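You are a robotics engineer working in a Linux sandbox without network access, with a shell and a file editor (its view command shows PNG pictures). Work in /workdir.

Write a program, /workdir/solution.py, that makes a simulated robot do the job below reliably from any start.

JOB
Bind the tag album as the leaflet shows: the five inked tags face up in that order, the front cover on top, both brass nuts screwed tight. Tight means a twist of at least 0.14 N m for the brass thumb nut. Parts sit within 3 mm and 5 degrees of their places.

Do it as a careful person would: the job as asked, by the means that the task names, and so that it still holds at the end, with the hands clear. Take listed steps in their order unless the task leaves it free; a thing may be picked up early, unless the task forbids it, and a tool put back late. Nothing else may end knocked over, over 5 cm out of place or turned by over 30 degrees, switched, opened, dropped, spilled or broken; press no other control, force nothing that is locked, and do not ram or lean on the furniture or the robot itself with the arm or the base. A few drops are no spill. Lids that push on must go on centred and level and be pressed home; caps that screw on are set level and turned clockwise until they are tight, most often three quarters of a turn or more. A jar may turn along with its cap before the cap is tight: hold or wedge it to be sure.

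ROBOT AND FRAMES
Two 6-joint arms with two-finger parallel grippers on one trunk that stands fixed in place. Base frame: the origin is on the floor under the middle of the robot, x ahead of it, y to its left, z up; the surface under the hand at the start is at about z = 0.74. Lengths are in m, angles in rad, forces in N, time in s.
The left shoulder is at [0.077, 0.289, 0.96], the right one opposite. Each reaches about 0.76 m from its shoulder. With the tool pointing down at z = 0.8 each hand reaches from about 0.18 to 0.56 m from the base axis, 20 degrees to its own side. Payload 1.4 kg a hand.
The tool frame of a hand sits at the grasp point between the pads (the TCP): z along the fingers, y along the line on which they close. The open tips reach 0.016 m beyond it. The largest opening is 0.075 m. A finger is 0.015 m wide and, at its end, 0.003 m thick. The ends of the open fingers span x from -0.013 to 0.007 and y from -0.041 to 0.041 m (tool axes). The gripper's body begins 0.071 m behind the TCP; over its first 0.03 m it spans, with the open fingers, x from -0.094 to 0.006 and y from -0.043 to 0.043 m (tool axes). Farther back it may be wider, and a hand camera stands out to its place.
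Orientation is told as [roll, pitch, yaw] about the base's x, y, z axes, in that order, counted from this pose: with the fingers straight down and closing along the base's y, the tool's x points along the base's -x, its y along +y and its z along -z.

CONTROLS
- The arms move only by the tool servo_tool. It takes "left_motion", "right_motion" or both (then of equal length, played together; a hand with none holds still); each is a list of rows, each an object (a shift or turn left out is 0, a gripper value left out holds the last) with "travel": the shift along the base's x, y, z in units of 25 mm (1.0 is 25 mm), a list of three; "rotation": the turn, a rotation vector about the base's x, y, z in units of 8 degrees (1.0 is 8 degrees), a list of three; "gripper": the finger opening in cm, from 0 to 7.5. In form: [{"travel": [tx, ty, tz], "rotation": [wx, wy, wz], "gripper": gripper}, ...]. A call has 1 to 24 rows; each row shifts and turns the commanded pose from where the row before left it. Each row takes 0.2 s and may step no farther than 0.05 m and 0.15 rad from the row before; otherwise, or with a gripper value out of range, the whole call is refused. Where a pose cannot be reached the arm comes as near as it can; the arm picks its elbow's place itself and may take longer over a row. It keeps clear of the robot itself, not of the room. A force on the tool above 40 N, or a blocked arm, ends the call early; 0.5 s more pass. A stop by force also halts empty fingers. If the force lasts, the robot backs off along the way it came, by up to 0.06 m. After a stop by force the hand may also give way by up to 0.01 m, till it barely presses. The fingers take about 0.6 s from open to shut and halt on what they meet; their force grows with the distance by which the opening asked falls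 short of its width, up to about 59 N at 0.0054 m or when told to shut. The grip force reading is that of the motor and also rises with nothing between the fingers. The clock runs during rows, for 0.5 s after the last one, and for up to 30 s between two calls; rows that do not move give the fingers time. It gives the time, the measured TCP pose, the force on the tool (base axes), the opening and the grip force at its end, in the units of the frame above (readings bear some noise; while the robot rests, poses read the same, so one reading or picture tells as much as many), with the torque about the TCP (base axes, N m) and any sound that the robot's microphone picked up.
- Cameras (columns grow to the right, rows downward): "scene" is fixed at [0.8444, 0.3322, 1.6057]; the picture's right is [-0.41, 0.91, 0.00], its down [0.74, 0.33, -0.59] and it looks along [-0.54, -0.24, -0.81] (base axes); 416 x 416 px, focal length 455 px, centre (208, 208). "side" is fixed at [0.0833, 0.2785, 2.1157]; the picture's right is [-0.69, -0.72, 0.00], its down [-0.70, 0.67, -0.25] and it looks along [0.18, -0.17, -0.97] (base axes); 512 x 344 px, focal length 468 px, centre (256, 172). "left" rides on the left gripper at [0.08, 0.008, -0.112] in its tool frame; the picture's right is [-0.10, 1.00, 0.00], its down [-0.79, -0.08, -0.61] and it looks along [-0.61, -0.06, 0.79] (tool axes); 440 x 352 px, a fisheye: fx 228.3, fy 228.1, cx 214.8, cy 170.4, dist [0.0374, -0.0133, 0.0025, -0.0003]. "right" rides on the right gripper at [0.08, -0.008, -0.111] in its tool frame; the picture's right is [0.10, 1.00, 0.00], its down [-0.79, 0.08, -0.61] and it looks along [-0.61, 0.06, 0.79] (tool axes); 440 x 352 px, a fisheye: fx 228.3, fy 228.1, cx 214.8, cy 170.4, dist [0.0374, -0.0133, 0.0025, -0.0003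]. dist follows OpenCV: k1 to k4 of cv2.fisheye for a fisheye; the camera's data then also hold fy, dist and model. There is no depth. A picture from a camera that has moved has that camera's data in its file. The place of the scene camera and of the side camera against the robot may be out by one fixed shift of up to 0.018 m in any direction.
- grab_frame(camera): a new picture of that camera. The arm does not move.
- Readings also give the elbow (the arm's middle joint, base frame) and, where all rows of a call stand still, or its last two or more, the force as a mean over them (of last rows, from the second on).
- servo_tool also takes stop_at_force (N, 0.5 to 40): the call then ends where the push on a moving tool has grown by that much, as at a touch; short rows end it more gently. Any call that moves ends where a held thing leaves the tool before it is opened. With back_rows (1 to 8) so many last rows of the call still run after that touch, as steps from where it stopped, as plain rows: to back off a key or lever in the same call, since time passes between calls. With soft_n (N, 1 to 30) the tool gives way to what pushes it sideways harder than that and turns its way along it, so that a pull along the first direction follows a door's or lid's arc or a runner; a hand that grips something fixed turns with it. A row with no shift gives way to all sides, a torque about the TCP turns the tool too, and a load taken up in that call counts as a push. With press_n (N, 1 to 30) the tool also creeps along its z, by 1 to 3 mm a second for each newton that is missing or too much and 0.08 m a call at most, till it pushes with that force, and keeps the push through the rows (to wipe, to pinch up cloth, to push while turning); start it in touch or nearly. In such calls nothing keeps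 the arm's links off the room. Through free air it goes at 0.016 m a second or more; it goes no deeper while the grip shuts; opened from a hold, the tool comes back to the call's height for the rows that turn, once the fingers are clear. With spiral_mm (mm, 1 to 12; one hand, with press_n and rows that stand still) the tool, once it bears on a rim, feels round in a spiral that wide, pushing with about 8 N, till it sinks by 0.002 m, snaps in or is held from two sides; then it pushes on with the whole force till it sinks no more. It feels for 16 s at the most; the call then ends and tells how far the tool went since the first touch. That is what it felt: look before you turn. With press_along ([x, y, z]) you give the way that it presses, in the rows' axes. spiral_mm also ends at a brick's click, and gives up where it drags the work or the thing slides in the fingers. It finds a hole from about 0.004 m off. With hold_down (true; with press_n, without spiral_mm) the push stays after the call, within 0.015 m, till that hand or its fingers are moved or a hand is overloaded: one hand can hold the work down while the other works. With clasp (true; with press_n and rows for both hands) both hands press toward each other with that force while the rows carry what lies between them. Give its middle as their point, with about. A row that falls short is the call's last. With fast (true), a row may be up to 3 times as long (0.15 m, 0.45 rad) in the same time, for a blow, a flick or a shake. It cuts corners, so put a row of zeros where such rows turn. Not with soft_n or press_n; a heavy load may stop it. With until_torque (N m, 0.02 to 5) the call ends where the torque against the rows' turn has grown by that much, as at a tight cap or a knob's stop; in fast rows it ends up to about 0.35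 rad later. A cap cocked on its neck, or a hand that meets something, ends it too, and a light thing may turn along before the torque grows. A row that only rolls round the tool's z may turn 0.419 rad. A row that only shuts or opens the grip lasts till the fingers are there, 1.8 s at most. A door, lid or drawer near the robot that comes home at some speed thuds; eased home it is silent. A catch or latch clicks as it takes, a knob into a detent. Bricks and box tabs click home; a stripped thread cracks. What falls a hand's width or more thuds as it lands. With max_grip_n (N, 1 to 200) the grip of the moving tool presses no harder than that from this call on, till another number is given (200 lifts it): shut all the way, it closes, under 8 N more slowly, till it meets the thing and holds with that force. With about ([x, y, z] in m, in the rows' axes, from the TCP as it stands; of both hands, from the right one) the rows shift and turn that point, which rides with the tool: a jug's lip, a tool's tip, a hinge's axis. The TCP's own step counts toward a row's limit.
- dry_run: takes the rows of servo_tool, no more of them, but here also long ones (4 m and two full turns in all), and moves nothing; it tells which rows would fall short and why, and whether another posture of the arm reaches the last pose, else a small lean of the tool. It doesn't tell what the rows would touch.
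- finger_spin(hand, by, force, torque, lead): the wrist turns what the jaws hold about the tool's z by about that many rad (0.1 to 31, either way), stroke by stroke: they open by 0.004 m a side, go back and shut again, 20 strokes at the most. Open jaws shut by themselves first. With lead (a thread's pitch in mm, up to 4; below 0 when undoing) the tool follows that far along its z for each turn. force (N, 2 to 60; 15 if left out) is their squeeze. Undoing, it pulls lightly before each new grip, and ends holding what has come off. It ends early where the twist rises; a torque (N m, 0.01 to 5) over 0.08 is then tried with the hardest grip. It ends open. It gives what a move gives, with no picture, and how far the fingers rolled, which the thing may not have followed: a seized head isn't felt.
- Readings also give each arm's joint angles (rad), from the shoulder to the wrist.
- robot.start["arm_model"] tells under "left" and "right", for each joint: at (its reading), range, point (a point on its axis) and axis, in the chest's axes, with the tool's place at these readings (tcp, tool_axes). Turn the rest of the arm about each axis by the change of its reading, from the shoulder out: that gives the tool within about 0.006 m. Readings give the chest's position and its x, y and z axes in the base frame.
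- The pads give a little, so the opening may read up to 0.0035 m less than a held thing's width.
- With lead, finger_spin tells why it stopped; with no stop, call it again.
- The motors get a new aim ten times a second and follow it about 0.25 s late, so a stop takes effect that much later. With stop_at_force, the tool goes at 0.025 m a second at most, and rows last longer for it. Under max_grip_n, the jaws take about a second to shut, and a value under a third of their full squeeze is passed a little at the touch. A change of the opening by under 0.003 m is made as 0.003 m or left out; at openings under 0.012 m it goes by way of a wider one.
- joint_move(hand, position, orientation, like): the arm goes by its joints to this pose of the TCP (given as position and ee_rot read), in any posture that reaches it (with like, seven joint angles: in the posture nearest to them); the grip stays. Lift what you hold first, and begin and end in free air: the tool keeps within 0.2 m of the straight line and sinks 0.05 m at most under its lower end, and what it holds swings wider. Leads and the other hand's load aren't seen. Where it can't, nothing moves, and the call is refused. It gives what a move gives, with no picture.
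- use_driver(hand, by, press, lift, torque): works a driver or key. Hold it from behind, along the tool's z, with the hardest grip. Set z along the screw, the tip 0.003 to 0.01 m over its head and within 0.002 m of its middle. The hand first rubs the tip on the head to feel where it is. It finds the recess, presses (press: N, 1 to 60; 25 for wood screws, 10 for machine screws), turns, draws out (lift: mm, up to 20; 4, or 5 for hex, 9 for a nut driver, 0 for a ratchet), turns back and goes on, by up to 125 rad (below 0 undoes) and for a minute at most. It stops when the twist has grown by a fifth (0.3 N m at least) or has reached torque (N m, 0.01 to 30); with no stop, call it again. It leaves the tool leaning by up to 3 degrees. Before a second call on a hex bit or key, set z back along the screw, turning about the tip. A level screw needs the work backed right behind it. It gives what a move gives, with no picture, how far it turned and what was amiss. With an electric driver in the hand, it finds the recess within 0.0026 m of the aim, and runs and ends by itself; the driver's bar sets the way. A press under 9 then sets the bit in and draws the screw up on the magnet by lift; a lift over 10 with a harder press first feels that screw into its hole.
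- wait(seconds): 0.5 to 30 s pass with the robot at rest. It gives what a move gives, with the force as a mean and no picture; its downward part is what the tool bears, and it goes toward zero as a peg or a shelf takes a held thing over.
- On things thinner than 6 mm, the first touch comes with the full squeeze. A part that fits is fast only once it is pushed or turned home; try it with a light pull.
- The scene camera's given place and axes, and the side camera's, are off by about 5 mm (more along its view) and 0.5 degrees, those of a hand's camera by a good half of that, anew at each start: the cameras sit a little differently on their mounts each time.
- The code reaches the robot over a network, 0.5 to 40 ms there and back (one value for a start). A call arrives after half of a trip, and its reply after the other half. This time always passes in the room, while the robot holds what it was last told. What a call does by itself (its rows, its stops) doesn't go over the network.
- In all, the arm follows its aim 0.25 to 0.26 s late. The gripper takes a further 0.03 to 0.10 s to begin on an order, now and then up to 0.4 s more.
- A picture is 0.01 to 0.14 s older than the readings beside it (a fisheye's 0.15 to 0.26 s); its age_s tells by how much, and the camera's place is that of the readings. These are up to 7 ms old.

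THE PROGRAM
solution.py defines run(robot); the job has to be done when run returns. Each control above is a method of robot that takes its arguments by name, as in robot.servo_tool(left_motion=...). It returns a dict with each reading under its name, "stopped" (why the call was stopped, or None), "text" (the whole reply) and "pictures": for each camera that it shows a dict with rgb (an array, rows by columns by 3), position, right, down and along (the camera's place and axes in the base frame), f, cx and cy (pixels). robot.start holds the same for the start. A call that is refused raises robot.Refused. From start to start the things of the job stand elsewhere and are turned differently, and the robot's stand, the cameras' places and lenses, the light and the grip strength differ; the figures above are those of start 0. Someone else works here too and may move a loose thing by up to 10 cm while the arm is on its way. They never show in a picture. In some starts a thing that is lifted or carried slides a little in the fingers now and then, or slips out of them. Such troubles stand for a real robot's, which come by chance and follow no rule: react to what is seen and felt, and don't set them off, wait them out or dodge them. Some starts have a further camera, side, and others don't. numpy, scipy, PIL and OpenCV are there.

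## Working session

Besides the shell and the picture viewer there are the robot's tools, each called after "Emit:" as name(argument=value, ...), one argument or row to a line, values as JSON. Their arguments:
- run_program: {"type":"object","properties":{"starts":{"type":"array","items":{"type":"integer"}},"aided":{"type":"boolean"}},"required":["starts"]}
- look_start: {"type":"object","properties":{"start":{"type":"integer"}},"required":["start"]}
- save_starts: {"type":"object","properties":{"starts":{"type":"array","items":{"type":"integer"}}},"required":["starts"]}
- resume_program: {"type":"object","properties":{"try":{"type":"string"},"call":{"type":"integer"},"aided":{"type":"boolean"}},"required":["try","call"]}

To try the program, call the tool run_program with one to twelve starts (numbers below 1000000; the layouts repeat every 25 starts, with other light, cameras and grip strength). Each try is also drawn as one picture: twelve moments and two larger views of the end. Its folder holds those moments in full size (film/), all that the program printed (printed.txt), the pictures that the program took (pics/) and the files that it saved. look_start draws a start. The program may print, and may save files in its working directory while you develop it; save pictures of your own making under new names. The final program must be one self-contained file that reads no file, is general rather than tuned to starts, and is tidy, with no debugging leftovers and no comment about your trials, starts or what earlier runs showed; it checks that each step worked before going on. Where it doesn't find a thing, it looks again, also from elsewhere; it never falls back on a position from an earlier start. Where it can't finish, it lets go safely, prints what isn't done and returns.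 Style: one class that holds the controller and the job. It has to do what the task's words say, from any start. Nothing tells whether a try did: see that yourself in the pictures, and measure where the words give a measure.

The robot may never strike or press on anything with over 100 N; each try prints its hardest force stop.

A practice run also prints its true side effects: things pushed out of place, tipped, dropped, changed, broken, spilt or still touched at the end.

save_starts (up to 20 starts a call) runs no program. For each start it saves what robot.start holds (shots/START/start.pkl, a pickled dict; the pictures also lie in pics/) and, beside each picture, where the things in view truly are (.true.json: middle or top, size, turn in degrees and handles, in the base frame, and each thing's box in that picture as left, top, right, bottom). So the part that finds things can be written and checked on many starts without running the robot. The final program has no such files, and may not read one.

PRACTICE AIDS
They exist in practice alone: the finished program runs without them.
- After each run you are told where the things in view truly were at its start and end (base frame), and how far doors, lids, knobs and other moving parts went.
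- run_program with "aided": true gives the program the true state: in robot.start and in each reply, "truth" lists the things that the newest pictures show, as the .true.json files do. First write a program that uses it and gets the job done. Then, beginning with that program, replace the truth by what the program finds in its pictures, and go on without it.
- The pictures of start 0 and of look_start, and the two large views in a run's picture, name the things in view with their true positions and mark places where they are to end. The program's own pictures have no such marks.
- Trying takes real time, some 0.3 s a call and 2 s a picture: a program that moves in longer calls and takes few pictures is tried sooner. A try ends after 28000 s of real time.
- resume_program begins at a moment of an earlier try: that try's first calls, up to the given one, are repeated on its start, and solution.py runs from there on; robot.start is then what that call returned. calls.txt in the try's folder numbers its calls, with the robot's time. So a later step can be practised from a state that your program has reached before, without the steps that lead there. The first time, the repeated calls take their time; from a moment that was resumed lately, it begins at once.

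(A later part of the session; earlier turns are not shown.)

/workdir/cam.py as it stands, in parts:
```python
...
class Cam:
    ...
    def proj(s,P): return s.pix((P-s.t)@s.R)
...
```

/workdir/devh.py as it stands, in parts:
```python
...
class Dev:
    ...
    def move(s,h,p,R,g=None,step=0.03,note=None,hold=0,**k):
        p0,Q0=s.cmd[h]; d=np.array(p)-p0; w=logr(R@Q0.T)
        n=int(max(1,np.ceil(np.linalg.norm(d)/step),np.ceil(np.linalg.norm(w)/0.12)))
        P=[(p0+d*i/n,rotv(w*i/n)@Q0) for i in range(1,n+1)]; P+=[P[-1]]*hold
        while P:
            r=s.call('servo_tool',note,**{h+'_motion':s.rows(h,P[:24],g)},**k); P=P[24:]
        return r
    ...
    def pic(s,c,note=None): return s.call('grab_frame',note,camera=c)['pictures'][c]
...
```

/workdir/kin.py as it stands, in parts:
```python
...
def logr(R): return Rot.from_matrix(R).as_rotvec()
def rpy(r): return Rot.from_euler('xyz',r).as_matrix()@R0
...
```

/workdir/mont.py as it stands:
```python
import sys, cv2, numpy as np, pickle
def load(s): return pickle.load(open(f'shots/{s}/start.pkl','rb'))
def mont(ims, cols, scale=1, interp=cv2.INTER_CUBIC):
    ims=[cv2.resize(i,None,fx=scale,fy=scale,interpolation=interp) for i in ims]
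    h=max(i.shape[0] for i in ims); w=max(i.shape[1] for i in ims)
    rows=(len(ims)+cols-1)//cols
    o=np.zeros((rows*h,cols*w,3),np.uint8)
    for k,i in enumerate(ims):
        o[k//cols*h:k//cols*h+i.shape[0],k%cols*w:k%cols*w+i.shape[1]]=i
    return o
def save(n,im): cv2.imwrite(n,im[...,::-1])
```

View /workdir/v/a.png

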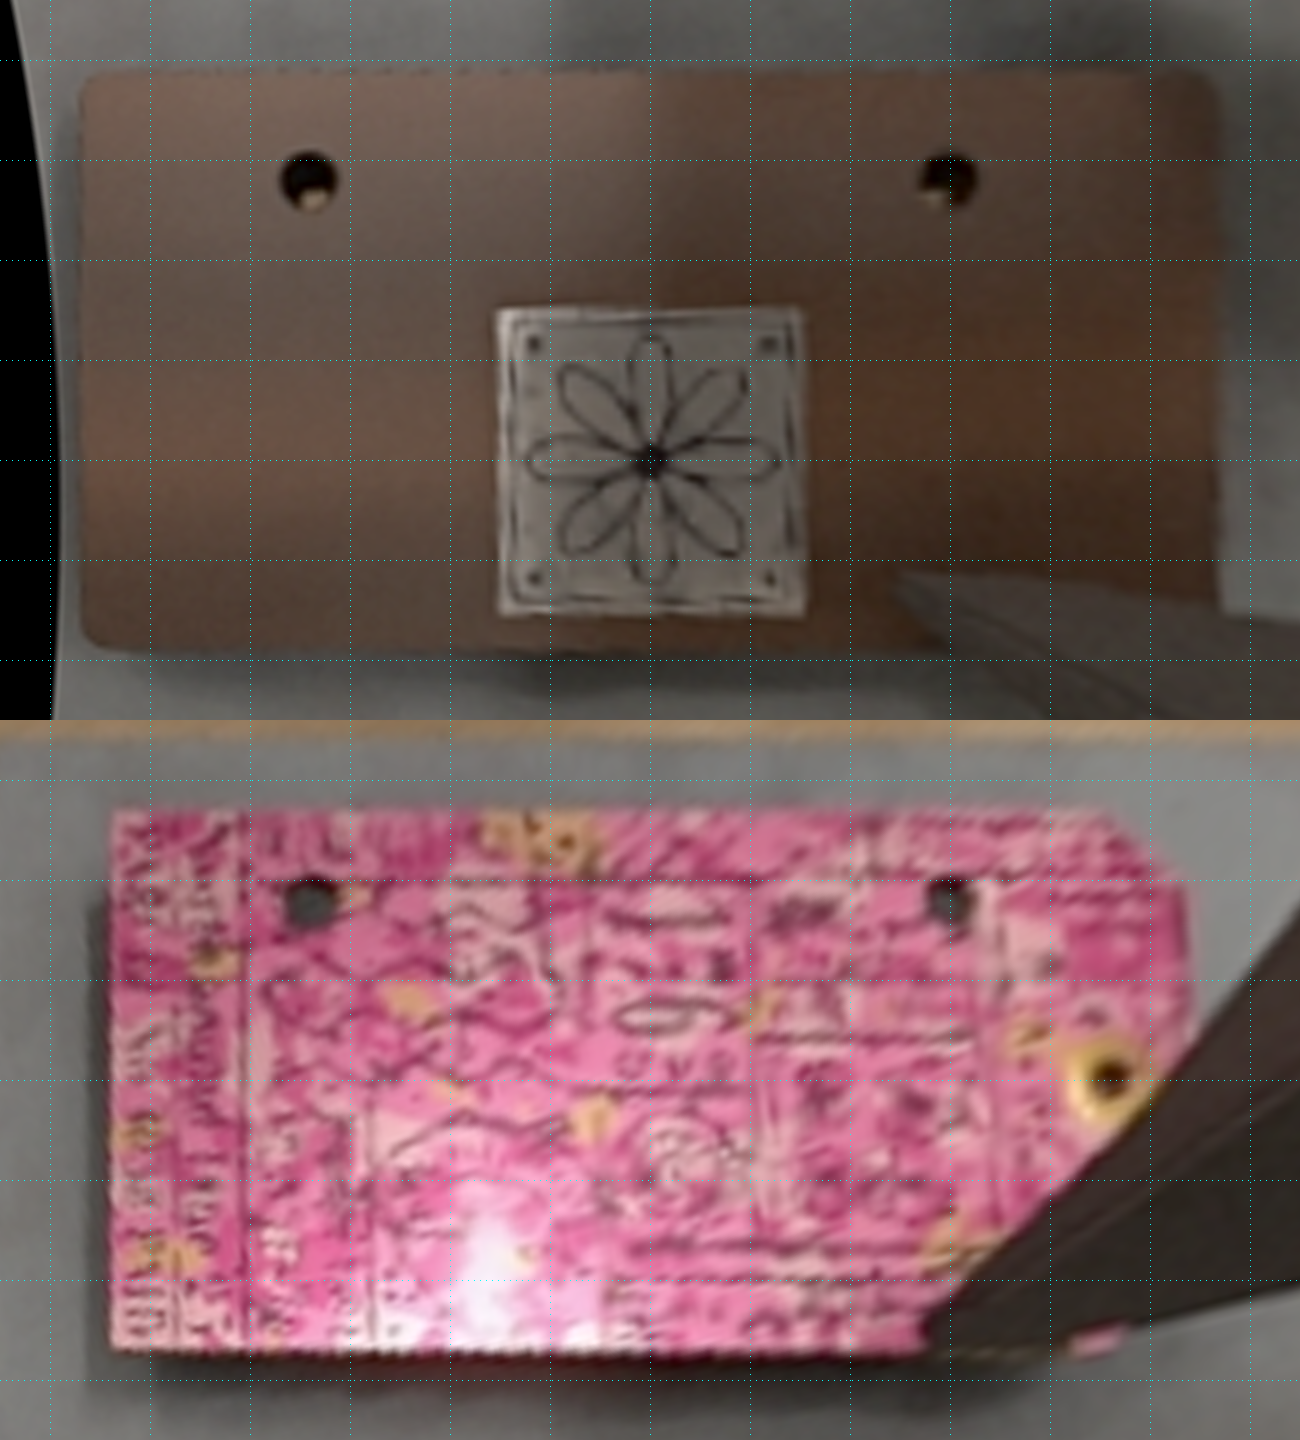

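```bash
cd /workdir; python3 -c "
from mont import *
ims=[load(s)['pictures']['left']['rgb'][:240] for s in range(25)]
save('v/a.png',mont(ims[:24],4,1.1))
ims=[load(s)['pictures']['right']['rgb'][:240] for s in range(25)]
save('v/b.png',mont(ims[:24],4,1.1))
print({(load(s)['pictures'][h]['cx'],load(s)['pictures'][h]['f'],tuple(load(s)['pictures'][h]['dist'])) for s in range(25) for h in('left','right')})
from kin import *; from cam import *
for s in range(6):
  d=load(s)
  for h in('left','right'):
    c=Cam(d['pictures'][h]); R=rpy(d[h+'_ee_rot']); print(s,h,np.round(R.T@(c.t-d[h+'_position']),4),np.round(logr(R.T@c.R),3))
"
```

```text
{(214.8, 228.3, (np.float64(0.0374), np.float64(-0.0133), np.float64(0.0025), np.float64(-0.0003)))}
0 left [ 0.0796  0.0082 -0.1111] [-0.498 -0.547  1.601]
0 right [ 0.0803 -0.0085 -0.1109] [-0.535 -0.482  1.415]
1 left [ 0.0795  0.0082 -0.1112] [-0.495 -0.546  1.604]
1 right [ 0.0807 -0.0084 -0.111 ] [-0.533 -0.481  1.416]
2 left [ 0.0795  0.0075 -0.111 ] [-0.497 -0.547  1.603]
2 right [ 0.0811 -0.0081 -0.1115] [-0.534 -0.485  1.415]
3 left [ 0.0803  0.0081 -0.111 ] [-0.495 -0.55   1.603]
3 right [ 0.0793 -0.0081 -0.1112] [-0.533 -0.486  1.417]
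4 left [ 0.0802  0.0074 -0.1112] [-0.497 -0.547  1.6  ]
4 right [ 0.08   -0.0073 -0.1116] [-0.534 -0.484  1.414]
5 left [ 0.0797  0.0075 -0.1109] [-0.497 -0.547  1.6  ]
5 right [ 0.0803 -0.0068 -0.1112] [-0.534 -0.483  1.413]
```

View /workdir/v/a.png

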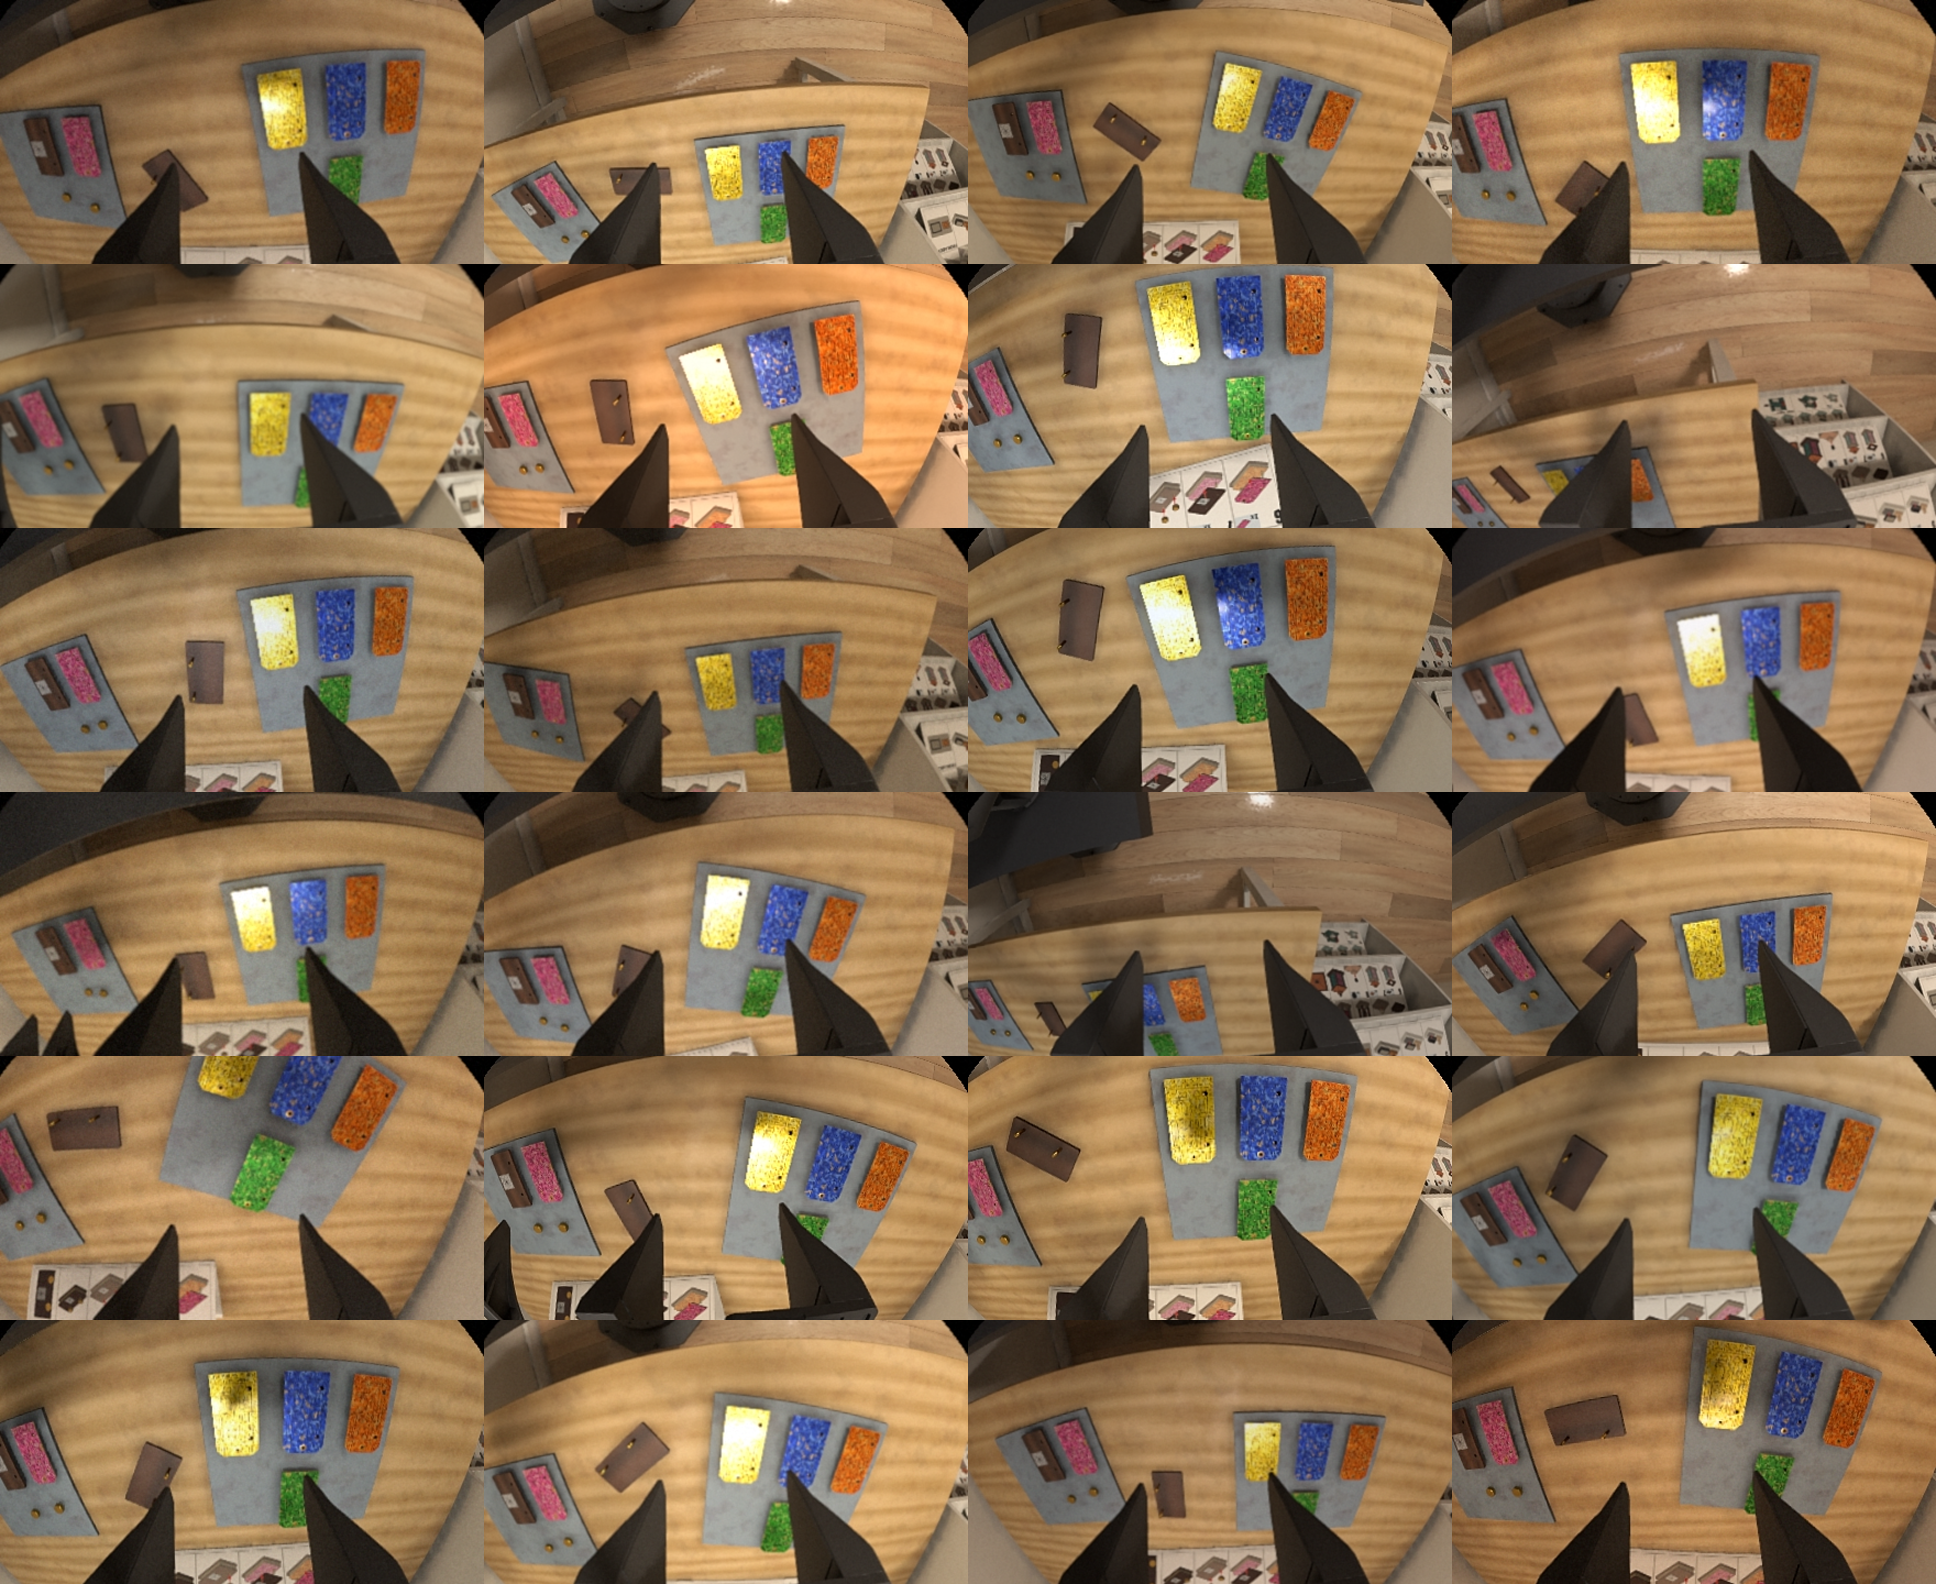

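View /workdir/v/b.png

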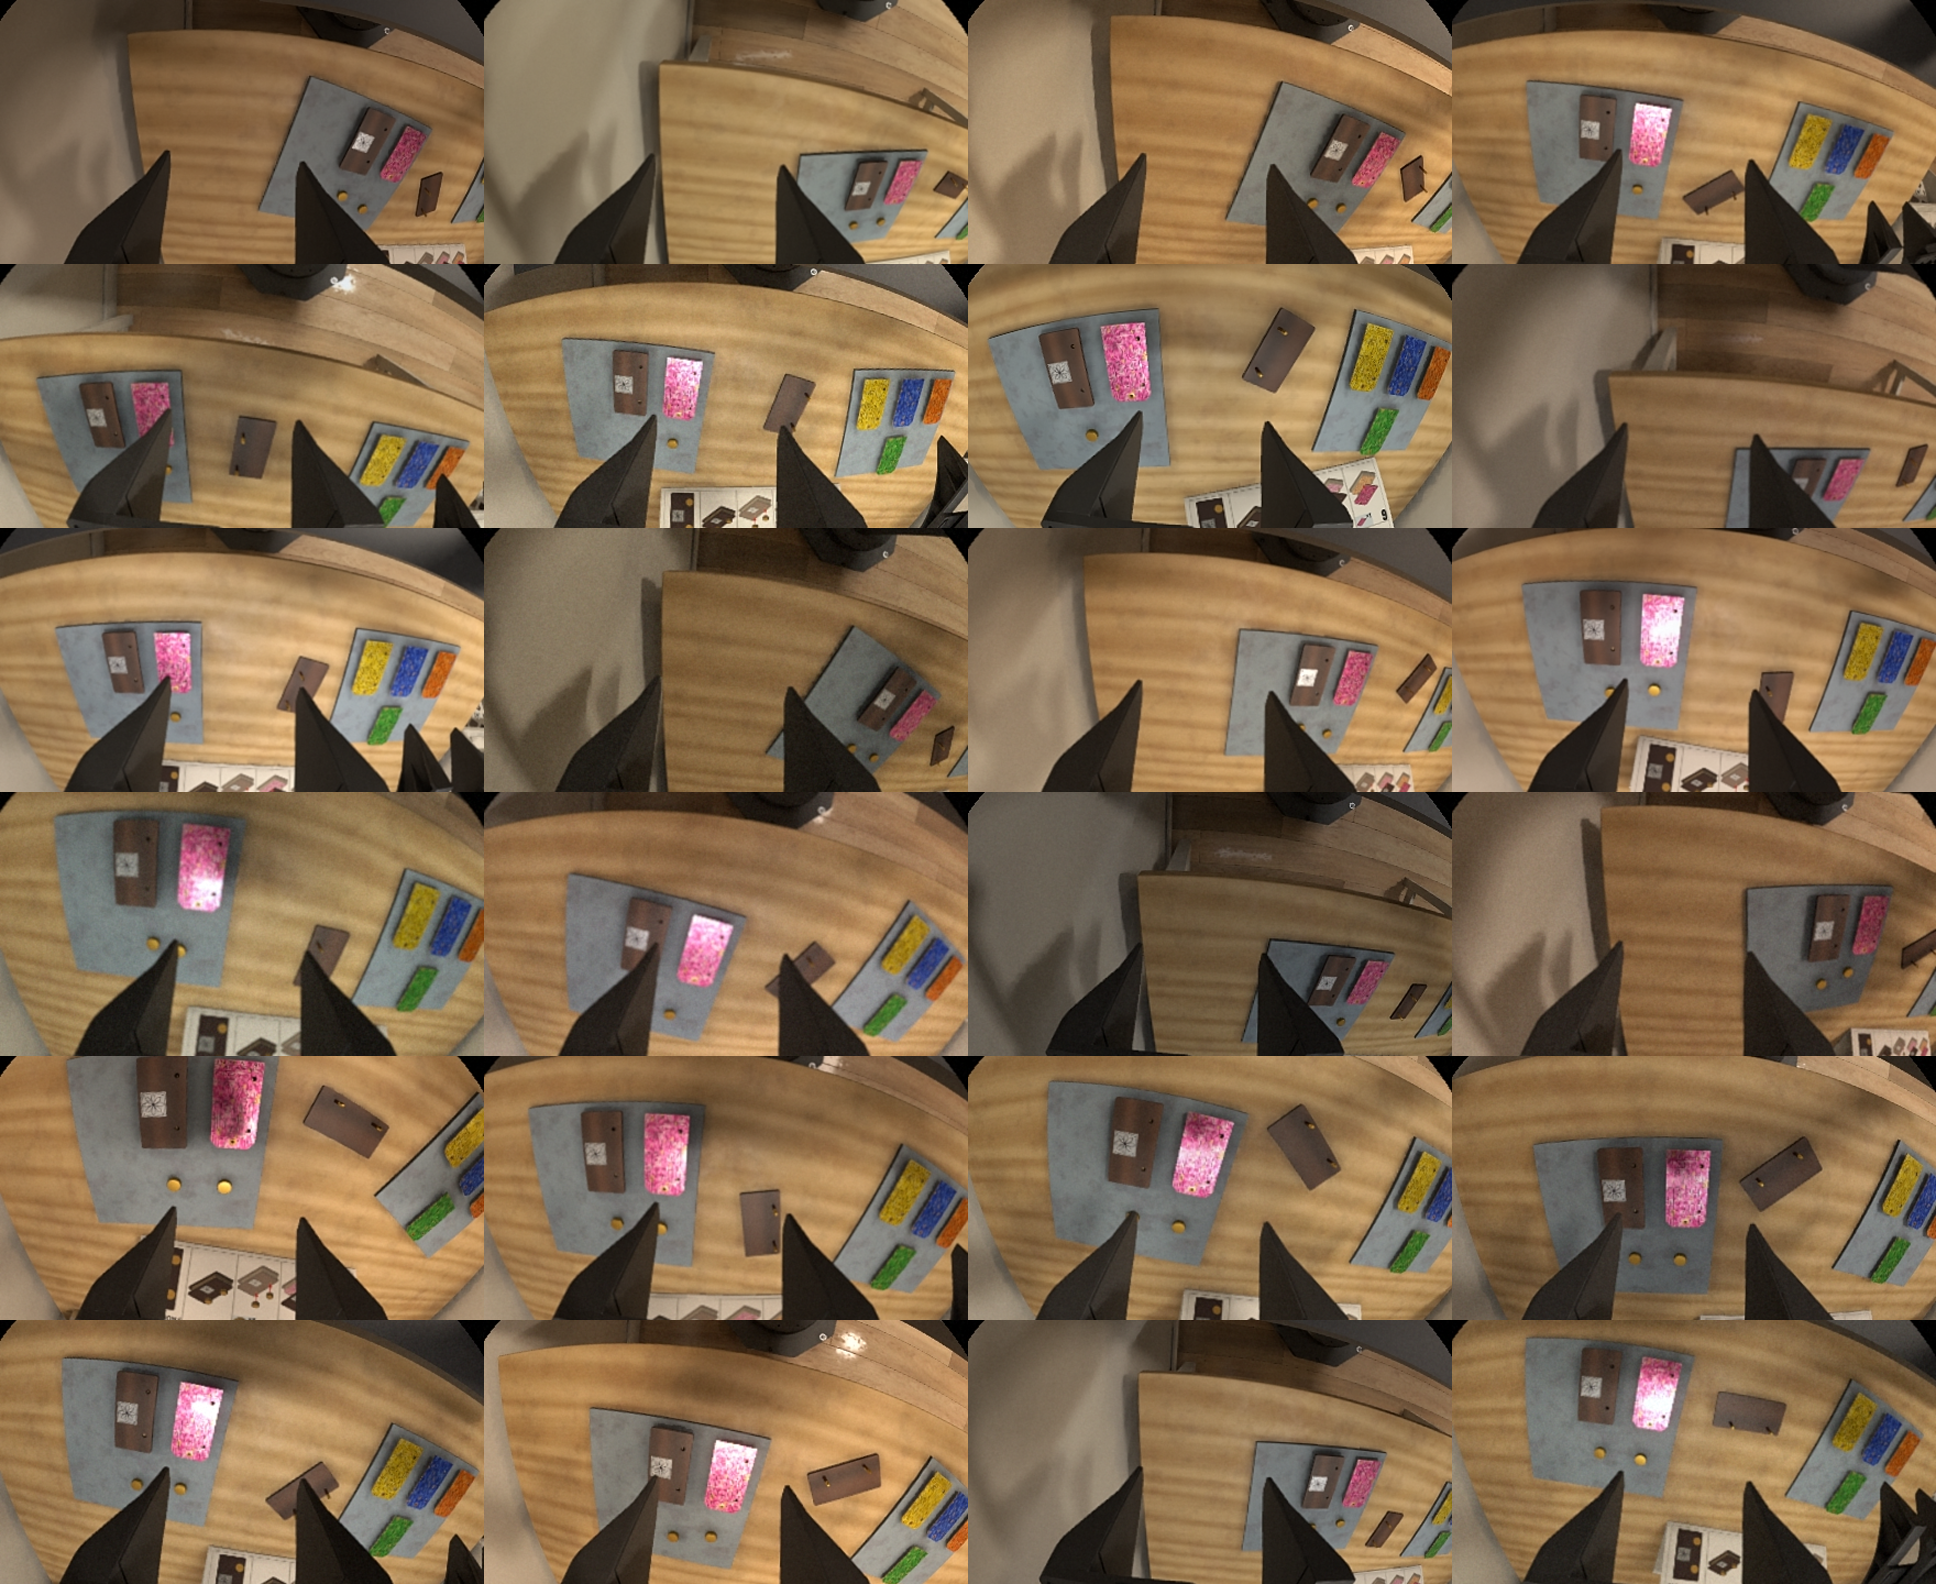

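```bash
cd /workdir; cat > exp4.py <<'EOF'
def run(robot):
    d=Dev(robot)
    d.move('left',[0.30,0.3,0.92],rpy([0,-0.45,0]))
    d.move('right',[0.30,-0.3,0.92],rpy([0,-0.45,0]))
    for h in ('left','right'):
        for g in (7.5,5.4,2.0,0,7.5):
            r=d.move(h,*d.cmd[h],g=g,hold=3); d.pic(h,('open',h,r[h+'_width']))
    d.save()
EOF
cat kin.py devh.py exp4.py > solution.py
```

```text
(no output)
```

Emit:
run_program(
  starts=[0,2,6,10,12],
  aided=true,
)

```text
start 0: the program ran to its end; ended at 19 s after 22 calls; force stops 0; side effects: none; picture: runs/006_start0/film.png
truly, at the start (base frame, m): album back middle [0.459, -0.012, 0.755], turned 113.0 degrees; blue album tag middle [0.346, 0.252, 0.757], turned -86.0 degrees; green album tag middle [0.483, 0.263, 0.757], turned -86.0 degrees; yellow album tag middle [0.352, 0.167, 0.757], turned -86.0 degrees; orange album tag middle [0.339, 0.338, 0.757], turned -86.0 degrees; pink album tag middle [0.363, -0.149, 0.757], turned -101.0 degrees; album front cover middle [0.347, -0.234, 0.758], turned -101.0 degrees; brass thumb nut middle [0.49, -0.189, 0.754], turned 150.0 degrees; brass thumb nut middle [0.458, -0.246, 0.754], turned 79.0 degrees; album tag board middle [0.407, 0.257, 0.748], turned -86.0 degrees; album cover board middle [0.407, -0.246, 0.748], turned -101.0 degrees; album leaflet middle [0.725, 0.075, 0.873], turned -94.0 degrees
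truly, at the end (base frame, m): album back middle [0.459, -0.012, 0.755], turned 113.0 degrees; blue album tag middle [0.346, 0.252, 0.757], turned -86.0 degrees; green album tag middle [0.483, 0.263, 0.757], turned -86.0 degrees; yellow album tag middle [0.352, 0.167, 0.757], turned -86.0 degrees; orange album tag middle [0.339, 0.338, 0.757], turned -86.0 degrees; pink album tag middle [0.363, -0.149, 0.757], turned -101.0 degrees; album front cover middle [0.347, -0.234, 0.758], turned -101.0 degrees; brass thumb nut middle [0.49, -0.189, 0.754], turned 150.0 degrees; brass thumb nut middle [0.458, -0.246, 0.754], turned 79.0 degrees; album tag board middle [0.407, 0.257, 0.748], turned -86.0 degrees; album cover board middle [0.407, -0.246, 0.748], turned -101.0 degrees

start 2: the program ran to its end; ended at 19 s after 22 calls; force stops 0; side effects: none; picture: runs/006_start2/film.png
truly, at the start (base frame, m): album back middle [0.394, 0.023, 0.755], turned -46.0 degrees; blue album tag middle [0.36, 0.294, 0.757], turned -103.0 degrees; green album tag middle [0.495, 0.263, 0.757], turned -103.0 degrees; yellow album tag middle [0.341, 0.21, 0.757], turned -103.0 degrees; orange album tag middle [0.379, 0.378, 0.757], turned -103.0 degrees; pink album tag middle [0.359, -0.132, 0.757], turned -97.0 degrees; album front cover middle [0.348, -0.217, 0.758], turned -97.0 degrees; brass thumb nut middle [0.469, -0.152, 0.754], turned 83.0 degrees; brass thumb nut middle [0.46, -0.222, 0.754], turned 83.0 degrees; album cover board middle [0.409, -0.225, 0.748], turned -97.0 degrees; album tag board middle [0.421, 0.28, 0.748], turned -103.0 degrees
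truly, at the end (base frame, m): album back middle [0.394, 0.023, 0.755], turned -46.0 degrees; blue album tag middle [0.36, 0.294, 0.757], turned -103.0 degrees; green album tag middle [0.495, 0.263, 0.757], turned -103.0 degrees; yellow album tag middle [0.341, 0.21, 0.757], turned -103.0 degrees; orange album tag middle [0.379, 0.378, 0.757], turned -103.0 degrees; pink album tag middle [0.359, -0.132, 0.757], turned -97.0 degrees; album front cover middle [0.348, -0.217, 0.758], turned -97.0 degrees; brass thumb nut middle [0.469, -0.152, 0.754], turned 83.0 degrees; brass thumb nut middle [0.46, -0.222, 0.754], turned 83.0 degrees; album tag board middle [0.421, 0.28, 0.748], turned -103.0 degrees; album cover board middle [0.409, -0.225, 0.748], turned -97.0 degrees

start 6: the program ran to its end; ended at 19 s after 22 calls; force stops 0; side effects: none; picture: runs/006_start6/film.png
truly, at the start (base frame, m): album back middle [0.321, 0.014, 0.755], turned 68.0 degrees; blue album tag middle [0.31, 0.25, 0.757], turned -90.0 degrees; green album tag middle [0.448, 0.249, 0.757], turned -90.0 degrees; yellow album tag middle [0.31, 0.164, 0.757], turned -90.0 degrees; orange album tag middle [0.311, 0.336, 0.757], turned -90.0 degrees; pink album tag middle [0.335, -0.189, 0.757], turned -89.0 degrees; album front cover middle [0.336, -0.275, 0.758], turned -89.0 degrees; brass thumb nut middle [0.447, -0.193, 0.754], turned 91.0 degrees; brass thumb nut middle [0.448, -0.263, 0.754], turned 91.0 degrees; album tag board middle [0.372, 0.25, 0.748], turned -90.0 degrees; album cover board middle [0.398, -0.274, 0.748], turned -89.0 degrees; album leaflet middle [0.664, 0.106, 0.873], turned -77.0 degrees
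truly, at the end (base frame, m): album back middle [0.321, 0.014, 0.755], turned 68.0 degrees; blue album tag middle [0.31, 0.25, 0.757], turned -90.0 degrees; green album tag middle [0.448, 0.249, 0.757], turned -90.0 degrees; yellow album tag middle [0.31, 0.164, 0.757], turned -90.0 degrees; orange album tag middle [0.311, 0.336, 0.757], turned -90.0 degrees; pink album tag middle [0.335, -0.189, 0.757], turned -89.0 degrees; album front cover middle [0.336, -0.275, 0.758], turned -89.0 degrees; brass thumb nut middle [0.447, -0.193, 0.754], turned 91.0 degrees; brass thumb nut middle [0.448, -0.263, 0.754], turned 91.0 degrees; album tag board middle [0.372, 0.25, 0.748], turned -90.0 degrees; album cover board middle [0.398, -0.274, 0.748], turned -89.0 degrees; album leaflet middle [0.664, 0.106, 0.873], turned -77.0 degrees

start 10: the program ran to its end; ended at 18 s after 22 calls; force stops 0; side effects: none; picture: runs/006_start10/film.png
truly, at the start (base frame, m): album back middle [0.338, 0.039, 0.755], turned 64.0 degrees; blue album tag middle [0.35, 0.258, 0.757], turned -86.0 degrees; green album tag middle [0.487, 0.269, 0.757], turned -86.0 degrees; yellow album tag middle [0.356, 0.172, 0.757], turned -86.0 degrees; orange album tag middle [0.343, 0.344, 0.757], turned -86.0 degrees; pink album tag middle [0.358, -0.155, 0.757], turned -87.0 degrees; album front cover middle [0.363, -0.241, 0.758], turned -87.0 degrees; brass thumb nut middle [0.485, -0.159, 0.754], turned -46.0 degrees; brass thumb nut middle [0.474, -0.225, 0.754], turned 93.0 degrees; album tag board middle [0.411, 0.263, 0.748], turned -86.0 degrees; album cover board middle [0.425, -0.238, 0.748], turned -87.0 degrees; album leaflet middle [0.689, 0.007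, 0.873], turned -93.0 degrees
truly, at the end (base frame, m): album back middle [0.338, 0.039, 0.755], turned 64.0 degrees; blue album tag middle [0.35, 0.258, 0.757], turned -86.0 degrees; green album tag middle [0.487, 0.269, 0.757], turned -86.0 degrees; yellow album tag middle [0.356, 0.172, 0.757], turned -86.0 degrees; orange album tag middle [0.343, 0.344, 0.757], turned -86.0 degrees; pink album tag middle [0.358, -0.155, 0.757], turned -87.0 degrees; album front cover middle [0.363, -0.241, 0.758], turned -87.0 degrees; brass thumb nut middle [0.485, -0.159, 0.754], turned -46.0 degrees; brass thumb nut middle [0.474, -0.225, 0.754], turned 93.0 degrees; album tag board middle [0.411, 0.263, 0.748], turned -86.0 degrees; album cover board middle [0.425, -0.238, 0.748], turned -87.0 degrees

start 12: the program ran to its end; ended at 19 s after 22 calls; force stops 0; side effects: none; picture: runs/006_start12/film.png
truly, at the start (base frame, m): album back middle [0.46, -0.042, 0.755], turned 89.0 degrees; blue album tag middle [0.342, 0.168, 0.757], turned -86.0 degrees; green album tag middle [0.479, 0.177, 0.757], turned -86.0 degrees; yellow album tag middle [0.347, 0.082, 0.757], turned -86.0 degrees; orange album tag middle [0.336, 0.253, 0.757], turned -86.0 degrees; pink album tag middle [0.35, -0.239, 0.757], turned -89.0 degrees; album front cover middle [0.351, -0.325, 0.758], turned -89.0 degrees; brass thumb nut middle [0.473, -0.26, 0.754], turned 125.0 degrees; brass thumb nut middle [0.467, -0.3, 0.754], turned 167.0 degrees; album cover board middle [0.413, -0.324, 0.748], turned -89.0 degrees; album tag board middle [0.403, 0.172, 0.748], turned -86.0 degrees; album leaflet middle [0.689, -0.032, 0.873], turned -89.0 degrees
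truly, at the end (base frame, m): album back middle [0.46, -0.042, 0.755], turned 89.0 degrees; blue album tag middle [0.342, 0.168, 0.757], turned -86.0 degrees; green album tag middle [0.479, 0.177, 0.757], turned -86.0 degrees; yellow album tag middle [0.347, 0.082, 0.757], turned -86.0 degrees; orange album tag middle [0.336, 0.253, 0.757], turned -86.0 degrees; pink album tag middle [0.35, -0.239, 0.757], turned -89.0 degrees; album front cover middle [0.351, -0.325, 0.758], turned -89.0 degrees; brass thumb nut middle [0.473, -0.26, 0.754], turned 125.0 degrees; brass thumb nut middle [0.467, -0.3, 0.754], turned 167.0 degrees; album cover board middle [0.413, -0.324, 0.748], turned -89.0 degrees; album tag board middle [0.403, 0.172, 0.748], turned -86.0 degrees
```

```bash
cd /workdir; cat > m2.py <<'EOF'
from kin import *; from cam import *; from mont import *
L=pickle.load(open('runs/006_start10/log.pkl','rb'))
ims=[]
for n,k,r,m in L[1:]:
    if n=='servo_tool': last=r
    else:
        _,h,w=m[0]; c=Cam(r['pictures'][h]); R=rpy(last[h+'_ee_rot']); p=np.array(last[h+'_position']); print(h,w,last[h+'_gripper_force'])
        im=cv2.resize((255*(c.rgb/255.)**.6).astype(np.uint8),None,fx=2,fy=2,interpolation=cv2.INTER_CUBIC)
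        for s in(-1,1):
            for X,col in (([0,s*w/2,.016],(255,0,0)),([0,s*w/2,0],(0,255,0)),([-.07,s*w/2,-.071],(0,255,255)),([-.02,s*w/2,-.071],(255,255,0)),([-.02,s*(w/2+.02),-.071],(255,0,255))):
                u=c.proj(p+R@X)*2+.5; cv2.circle(im,(int(round(u[0])),int(round(u[1]))),3,col,-1)
        ims.append(im[200:,100:780])
save('v/a.png',mont(ims[:3]+ims[5:8],3))
EOF
python3 m2.py
```

```text
left 0.075 0.0
left 0.0541 0.0
left 0.0201 0.0
left 0.0 44.3
left 0.075 0.1
right 0.075 0.0
right 0.0541 0.1
right 0.0201 0.1
right 0.0 44.6
right 0.075 0.1
```

View /workdir/v/a.png

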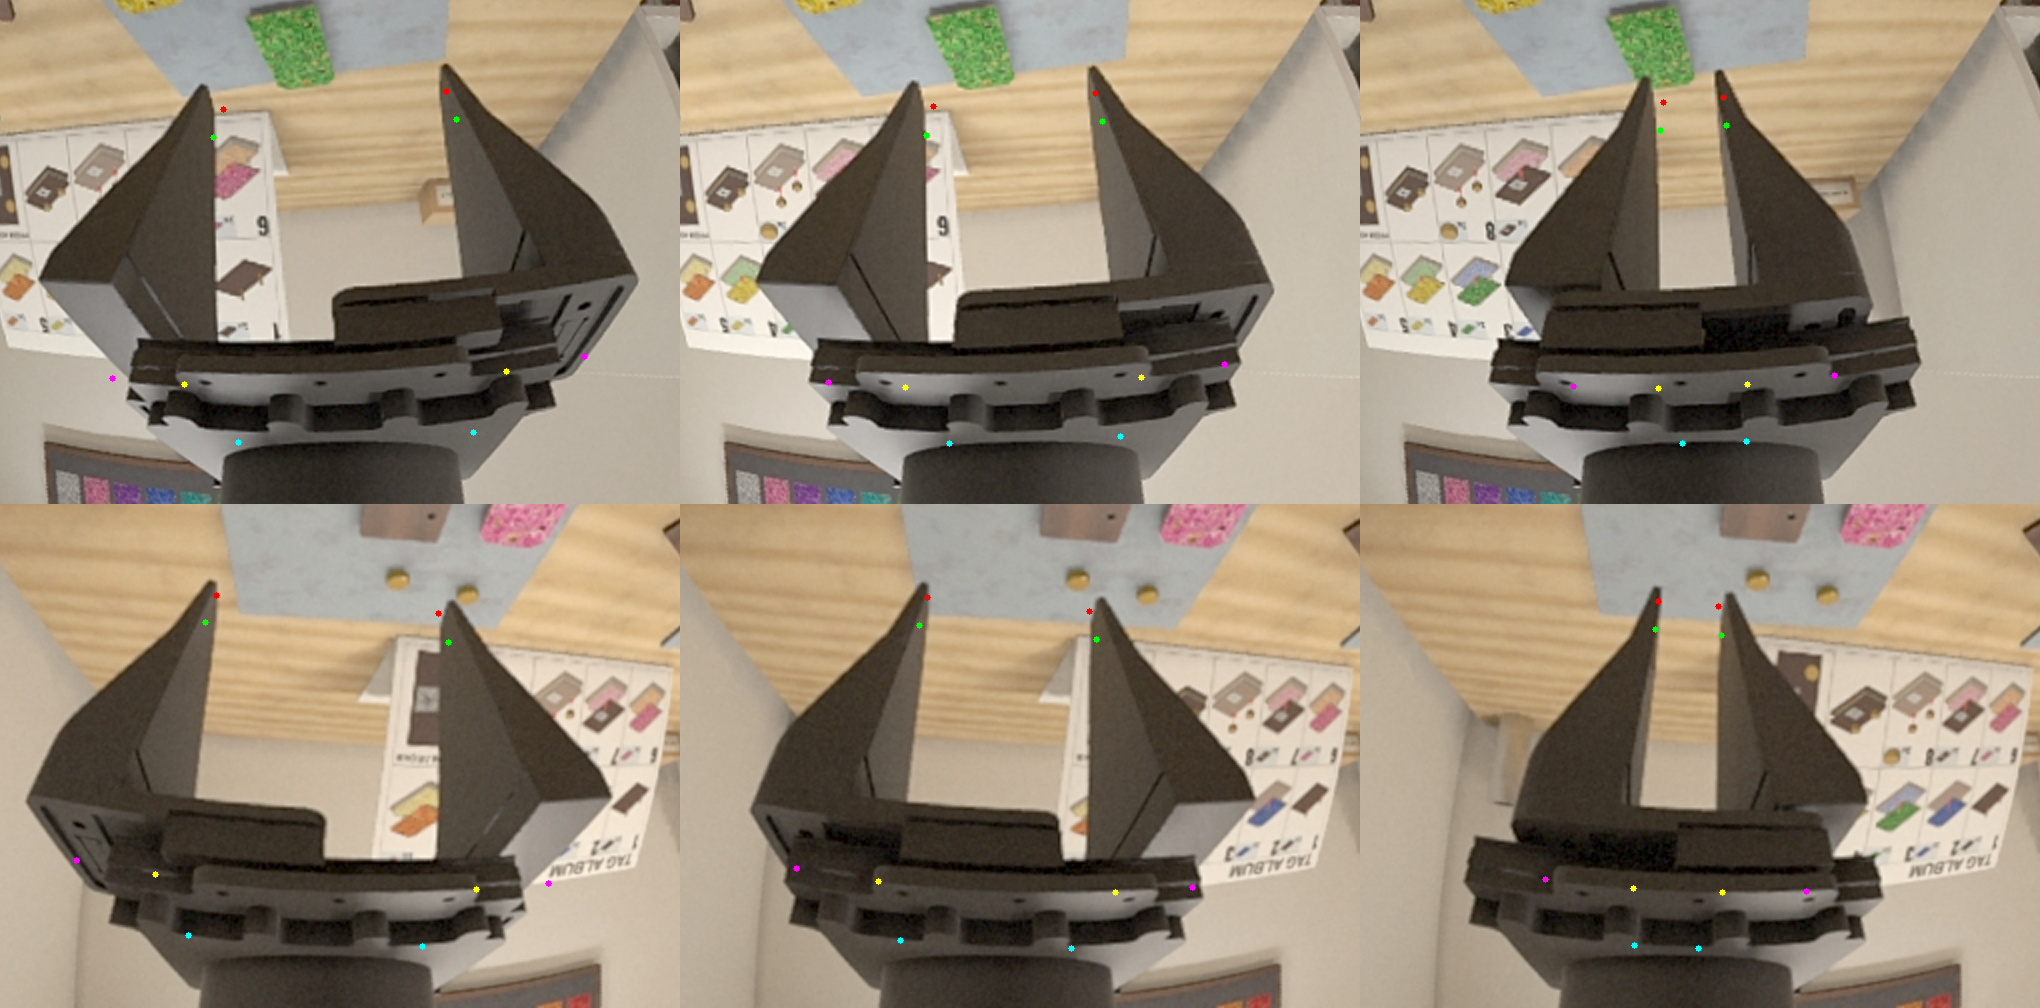

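```bash
cd /workdir; cat > m3.py <<'EOF'
from kin import *; from cam import *; from mont import *
from scipy.optimize import least_squares
np.set_printoptions(precision=1,suppress=True,linewidth=200)
def toolcam(st,h):
    c=Cam(st['pictures'][h]); R=rpy(st[h+'_ee_rot']); c.t=R.T@(c.t-st[h+'_position']); c.R=R.T@c.R; return c
def tips(rgb,c,w):
    g=cv2.resize(rgb.astype(np.float32).mean(2),None,fx=4,fy=4,interpolation=cv2.INTER_CUBIC); out=[]
    for s in(-1,1):
        u=c.proj(np.array([.007,s*(w/2+.0015),.016])); x,y=((u+.5)*4).astype(int); r=60
        if w<.03: xa,xb=x-40,x+40
        else: xa,xb=x-r,x+r
        p=g[y-r:y+r,xa:xb]; th=(np.percentile(p,5)+np.median(p[:r]))/2
        n,lab=cv2.connectedComponents((p<th).astype(np.uint8)); k=np.bincount(lab[-1][lab[-1]>0]).argmax()
        ys,xs=np.nonzero(lab==k); top=ys.min(); out.append([(xs[ys<top+6].mean()+xa+.5)/4-.5,(top+y-r)/4-.5])
    return np.array(out)
res=[]
for s in (0,2,6,10,12):
    L=pickle.load(open(f'runs/006_start{s}/log.pkl','rb')); st=L[0][2]
    for h in('left','right'):
        c=toolcam(st,h); D=[(m[0][2],tips(r['pictures'][h]['rgb'],c,m[0][2])) for n,k,r,m in L[1:] if n=='grab_frame' and m[0][1]==h and m[0][2]>0.01]
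        f=lambda v:np.concatenate([(c.proj(np.array([[v[0],v[1]+sg*(w/2+v[3]),v[2]] for sg in(-1,1)]))-u).ravel() for w,u in D])
        r=least_squares(f,[0,0,.016,0.001]); print(s,h,r.x*1000,np.abs(r.fun).max(), c.t*1000)
T={'left':[],'right':[]}
for s in range(25):
    st=load(s)
    for h in T:
        c=toolcam(st,h); u=tips(st['pictures'][h]['rgb'],c,.075)
        r=least_squares(lambda v:(c.proj(np.array([[v[0],v[1]+sg*(.0375+.0012),v[2]] for sg in(-1,1)]))-u).ravel(),[0,0,.016]); T[h].append(np.r_[r.x*1000,np.abs(r.fun).max()])
for h in T: print(h,np.median(T[h],0),np.std(T[h],0)); print(np.array(T[h]).T)
st=pickle.load(open('runs/006_start10/log.pkl','rb'))[0][2]; c=toolcam(st,'left')
px=lambda x,y,k:np.array([(x-680*k+100-.5)/2,(y+200-.5)/2])
for name,sg,pts in (('L outer',-1,[(42,275),(758,281),(1507,283)]),('L tip',-1,[(203,85),(914,82),(1646,77)]),('R tip',1,[(445,65),(1093,67),(1720,71)]),('R outer',1,[(637,278),(1273,287),(1872,298)]),('R knee',1,[(601,205),(1240,210),(1845,217)]),('L crease',-1,[(124,256),(850,256),(1605,252)]),('rack',1,[(334,295),(958,298),(1542,315)])):
    r=least_squares(lambda v:np.concatenate([c.proj(np.array([v[0],sg*(w/2+v[1]),v[2]]))-px(*p,k) for k,(w,p) in enumerate(zip((.075,.0541,.0201),pts))]),[0,0,-.02]); print(name,r.x*1000,np.abs(r.fun).max())
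EOF
python3 m3.py
```

```text
0 left [ 3.9  0.8 17.   1.6] 0.20837427865080826 [  79.6    8.2 -111.1]
0 right [ 9.5 -1.9 11.1  1.6] 0.1987335077490684 [  80.3   -8.5 -110.9]
2 left [ 6.5 -1.5 11.6  1.5] 0.2353518740233369 [  79.5    7.5 -111. ]
2 right [ 5.8  1.9 15.3  1.6] 0.24257182933826016 [  81.1   -8.1 -111.5]
6 left [ 6.7  1.5 15.3  1.5] 0.291932939690696 [  79.9    7.1 -110.8]
6 right [ 6.3 -0.4 19.8  1.7] 0.2836932170999944 [  79.9   -7.3 -111.8]
10 left [10.9 -2.2 14.8  1.7] 0.24102693885092208 [  79.9    7.5 -111.4]
10 right [ 7.5  0.7 13.   1.5] 0.2080864082867322 [  80.4   -7.2 -111.4]
12 left [ 5.5  3.1 11.7  1.7] 0.7721535821933969 [  79.8    8.  -111.1]
12 right [10.   1.9 14.7  1.7] 0.2697697187442998 [  80.8   -8.6 -111.4]
left [ 8.2  0.  14.4  0.3] [4.  2.8 3.5 2.2]
[[10.5  7.6  3.7  6.5 16.1  7.7  7.5 10.   2.8  5.5 11.2 12.7  2.2 15.   8.7  7.1  3.3 17.3  8.2 12.1  9.9  6.8  5.9  9.4 13.4]
 [ 0.  -0.4 -3.9 -1.   3.6  4.8  1.5  1.1  2.9 -1.6 -2.6 -0.3  5.7 -0.8 -1.6  6.1 -0.3 -3.8  1.8  4.6 -1.   3.1  1.2  0.7 -2.6]
 [13.7 13.1 16.6 16.1  8.8 13.9 14.3 17.1 15.2 17.3 14.4  8.5 20.3  5.3 15.8 20.2 12.9 11.2 14.5  8.7  9.5 15.7 15.  11.5 14.5]
 [ 6.3  0.7  0.4  0.1  7.7  0.1  0.1  0.1  0.3  0.2  0.1  0.3  2.   0.8  0.1  2.1  0.1  6.   0.4  3.3  3.3  0.1  0.   0.2  0.4]]
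right [ 9.7 -0.6 12.8  0.2] [3.9 2.7 3.6 3. ]
[[10.3  6.5  6.7  7.9  9.2  6.6  7.4  3.5  9.9  9.7  7.9 16.5 17.  16.4 12.8 16.   7.4 11.1  6.8  6.5 11.6 13.4 13.7  4.8 14.9]
 [-2.  -2.2  1.7 -3.2 -1.7 -0.3 -0.6  1.1 -1.1  1.5  0.5  2.4  2.8  3.   1.4 -8.6  0.8  0.9 -3.8 -3.  -1.9 -1.2 -1.8 -2.2  4.1]
 [10.  13.7 13.8 13.1 16.7 15.5 17.9 10.9 11.8 12.9 12.1  7.7 10.7  0.  12.8 13.  16.  13.1  9.7  8.2  9.4 12.6 16.7 16.7 12.4]
 [ 0.1  0.2  0.   0.2  0.1  0.   0.1  0.   0.4  0.5  0.1  8.9  6.7  2.   6.8  4.1  0.2  0.1  0.2  0.2  0.3  9.   5.4  0.   4.3]]
L outer [ 10.1  26.3 -61.7] 1.3277323037020778
L tip [10.9  3.4 13.8] 0.12874869902009323
R tip [ 9.2 -0.2 16.5] 0.029034620470042682
R outer [  6.7  23.9 -67.9] 0.6204510473638436
R knee [  9.3  22.6 -49.3] 0.556542693338713
L crease [  9.7   6.5 -54.5] 0.8919876991086824
rack [ 13.2 -35.7 -68.8] 5.694691774685367
```

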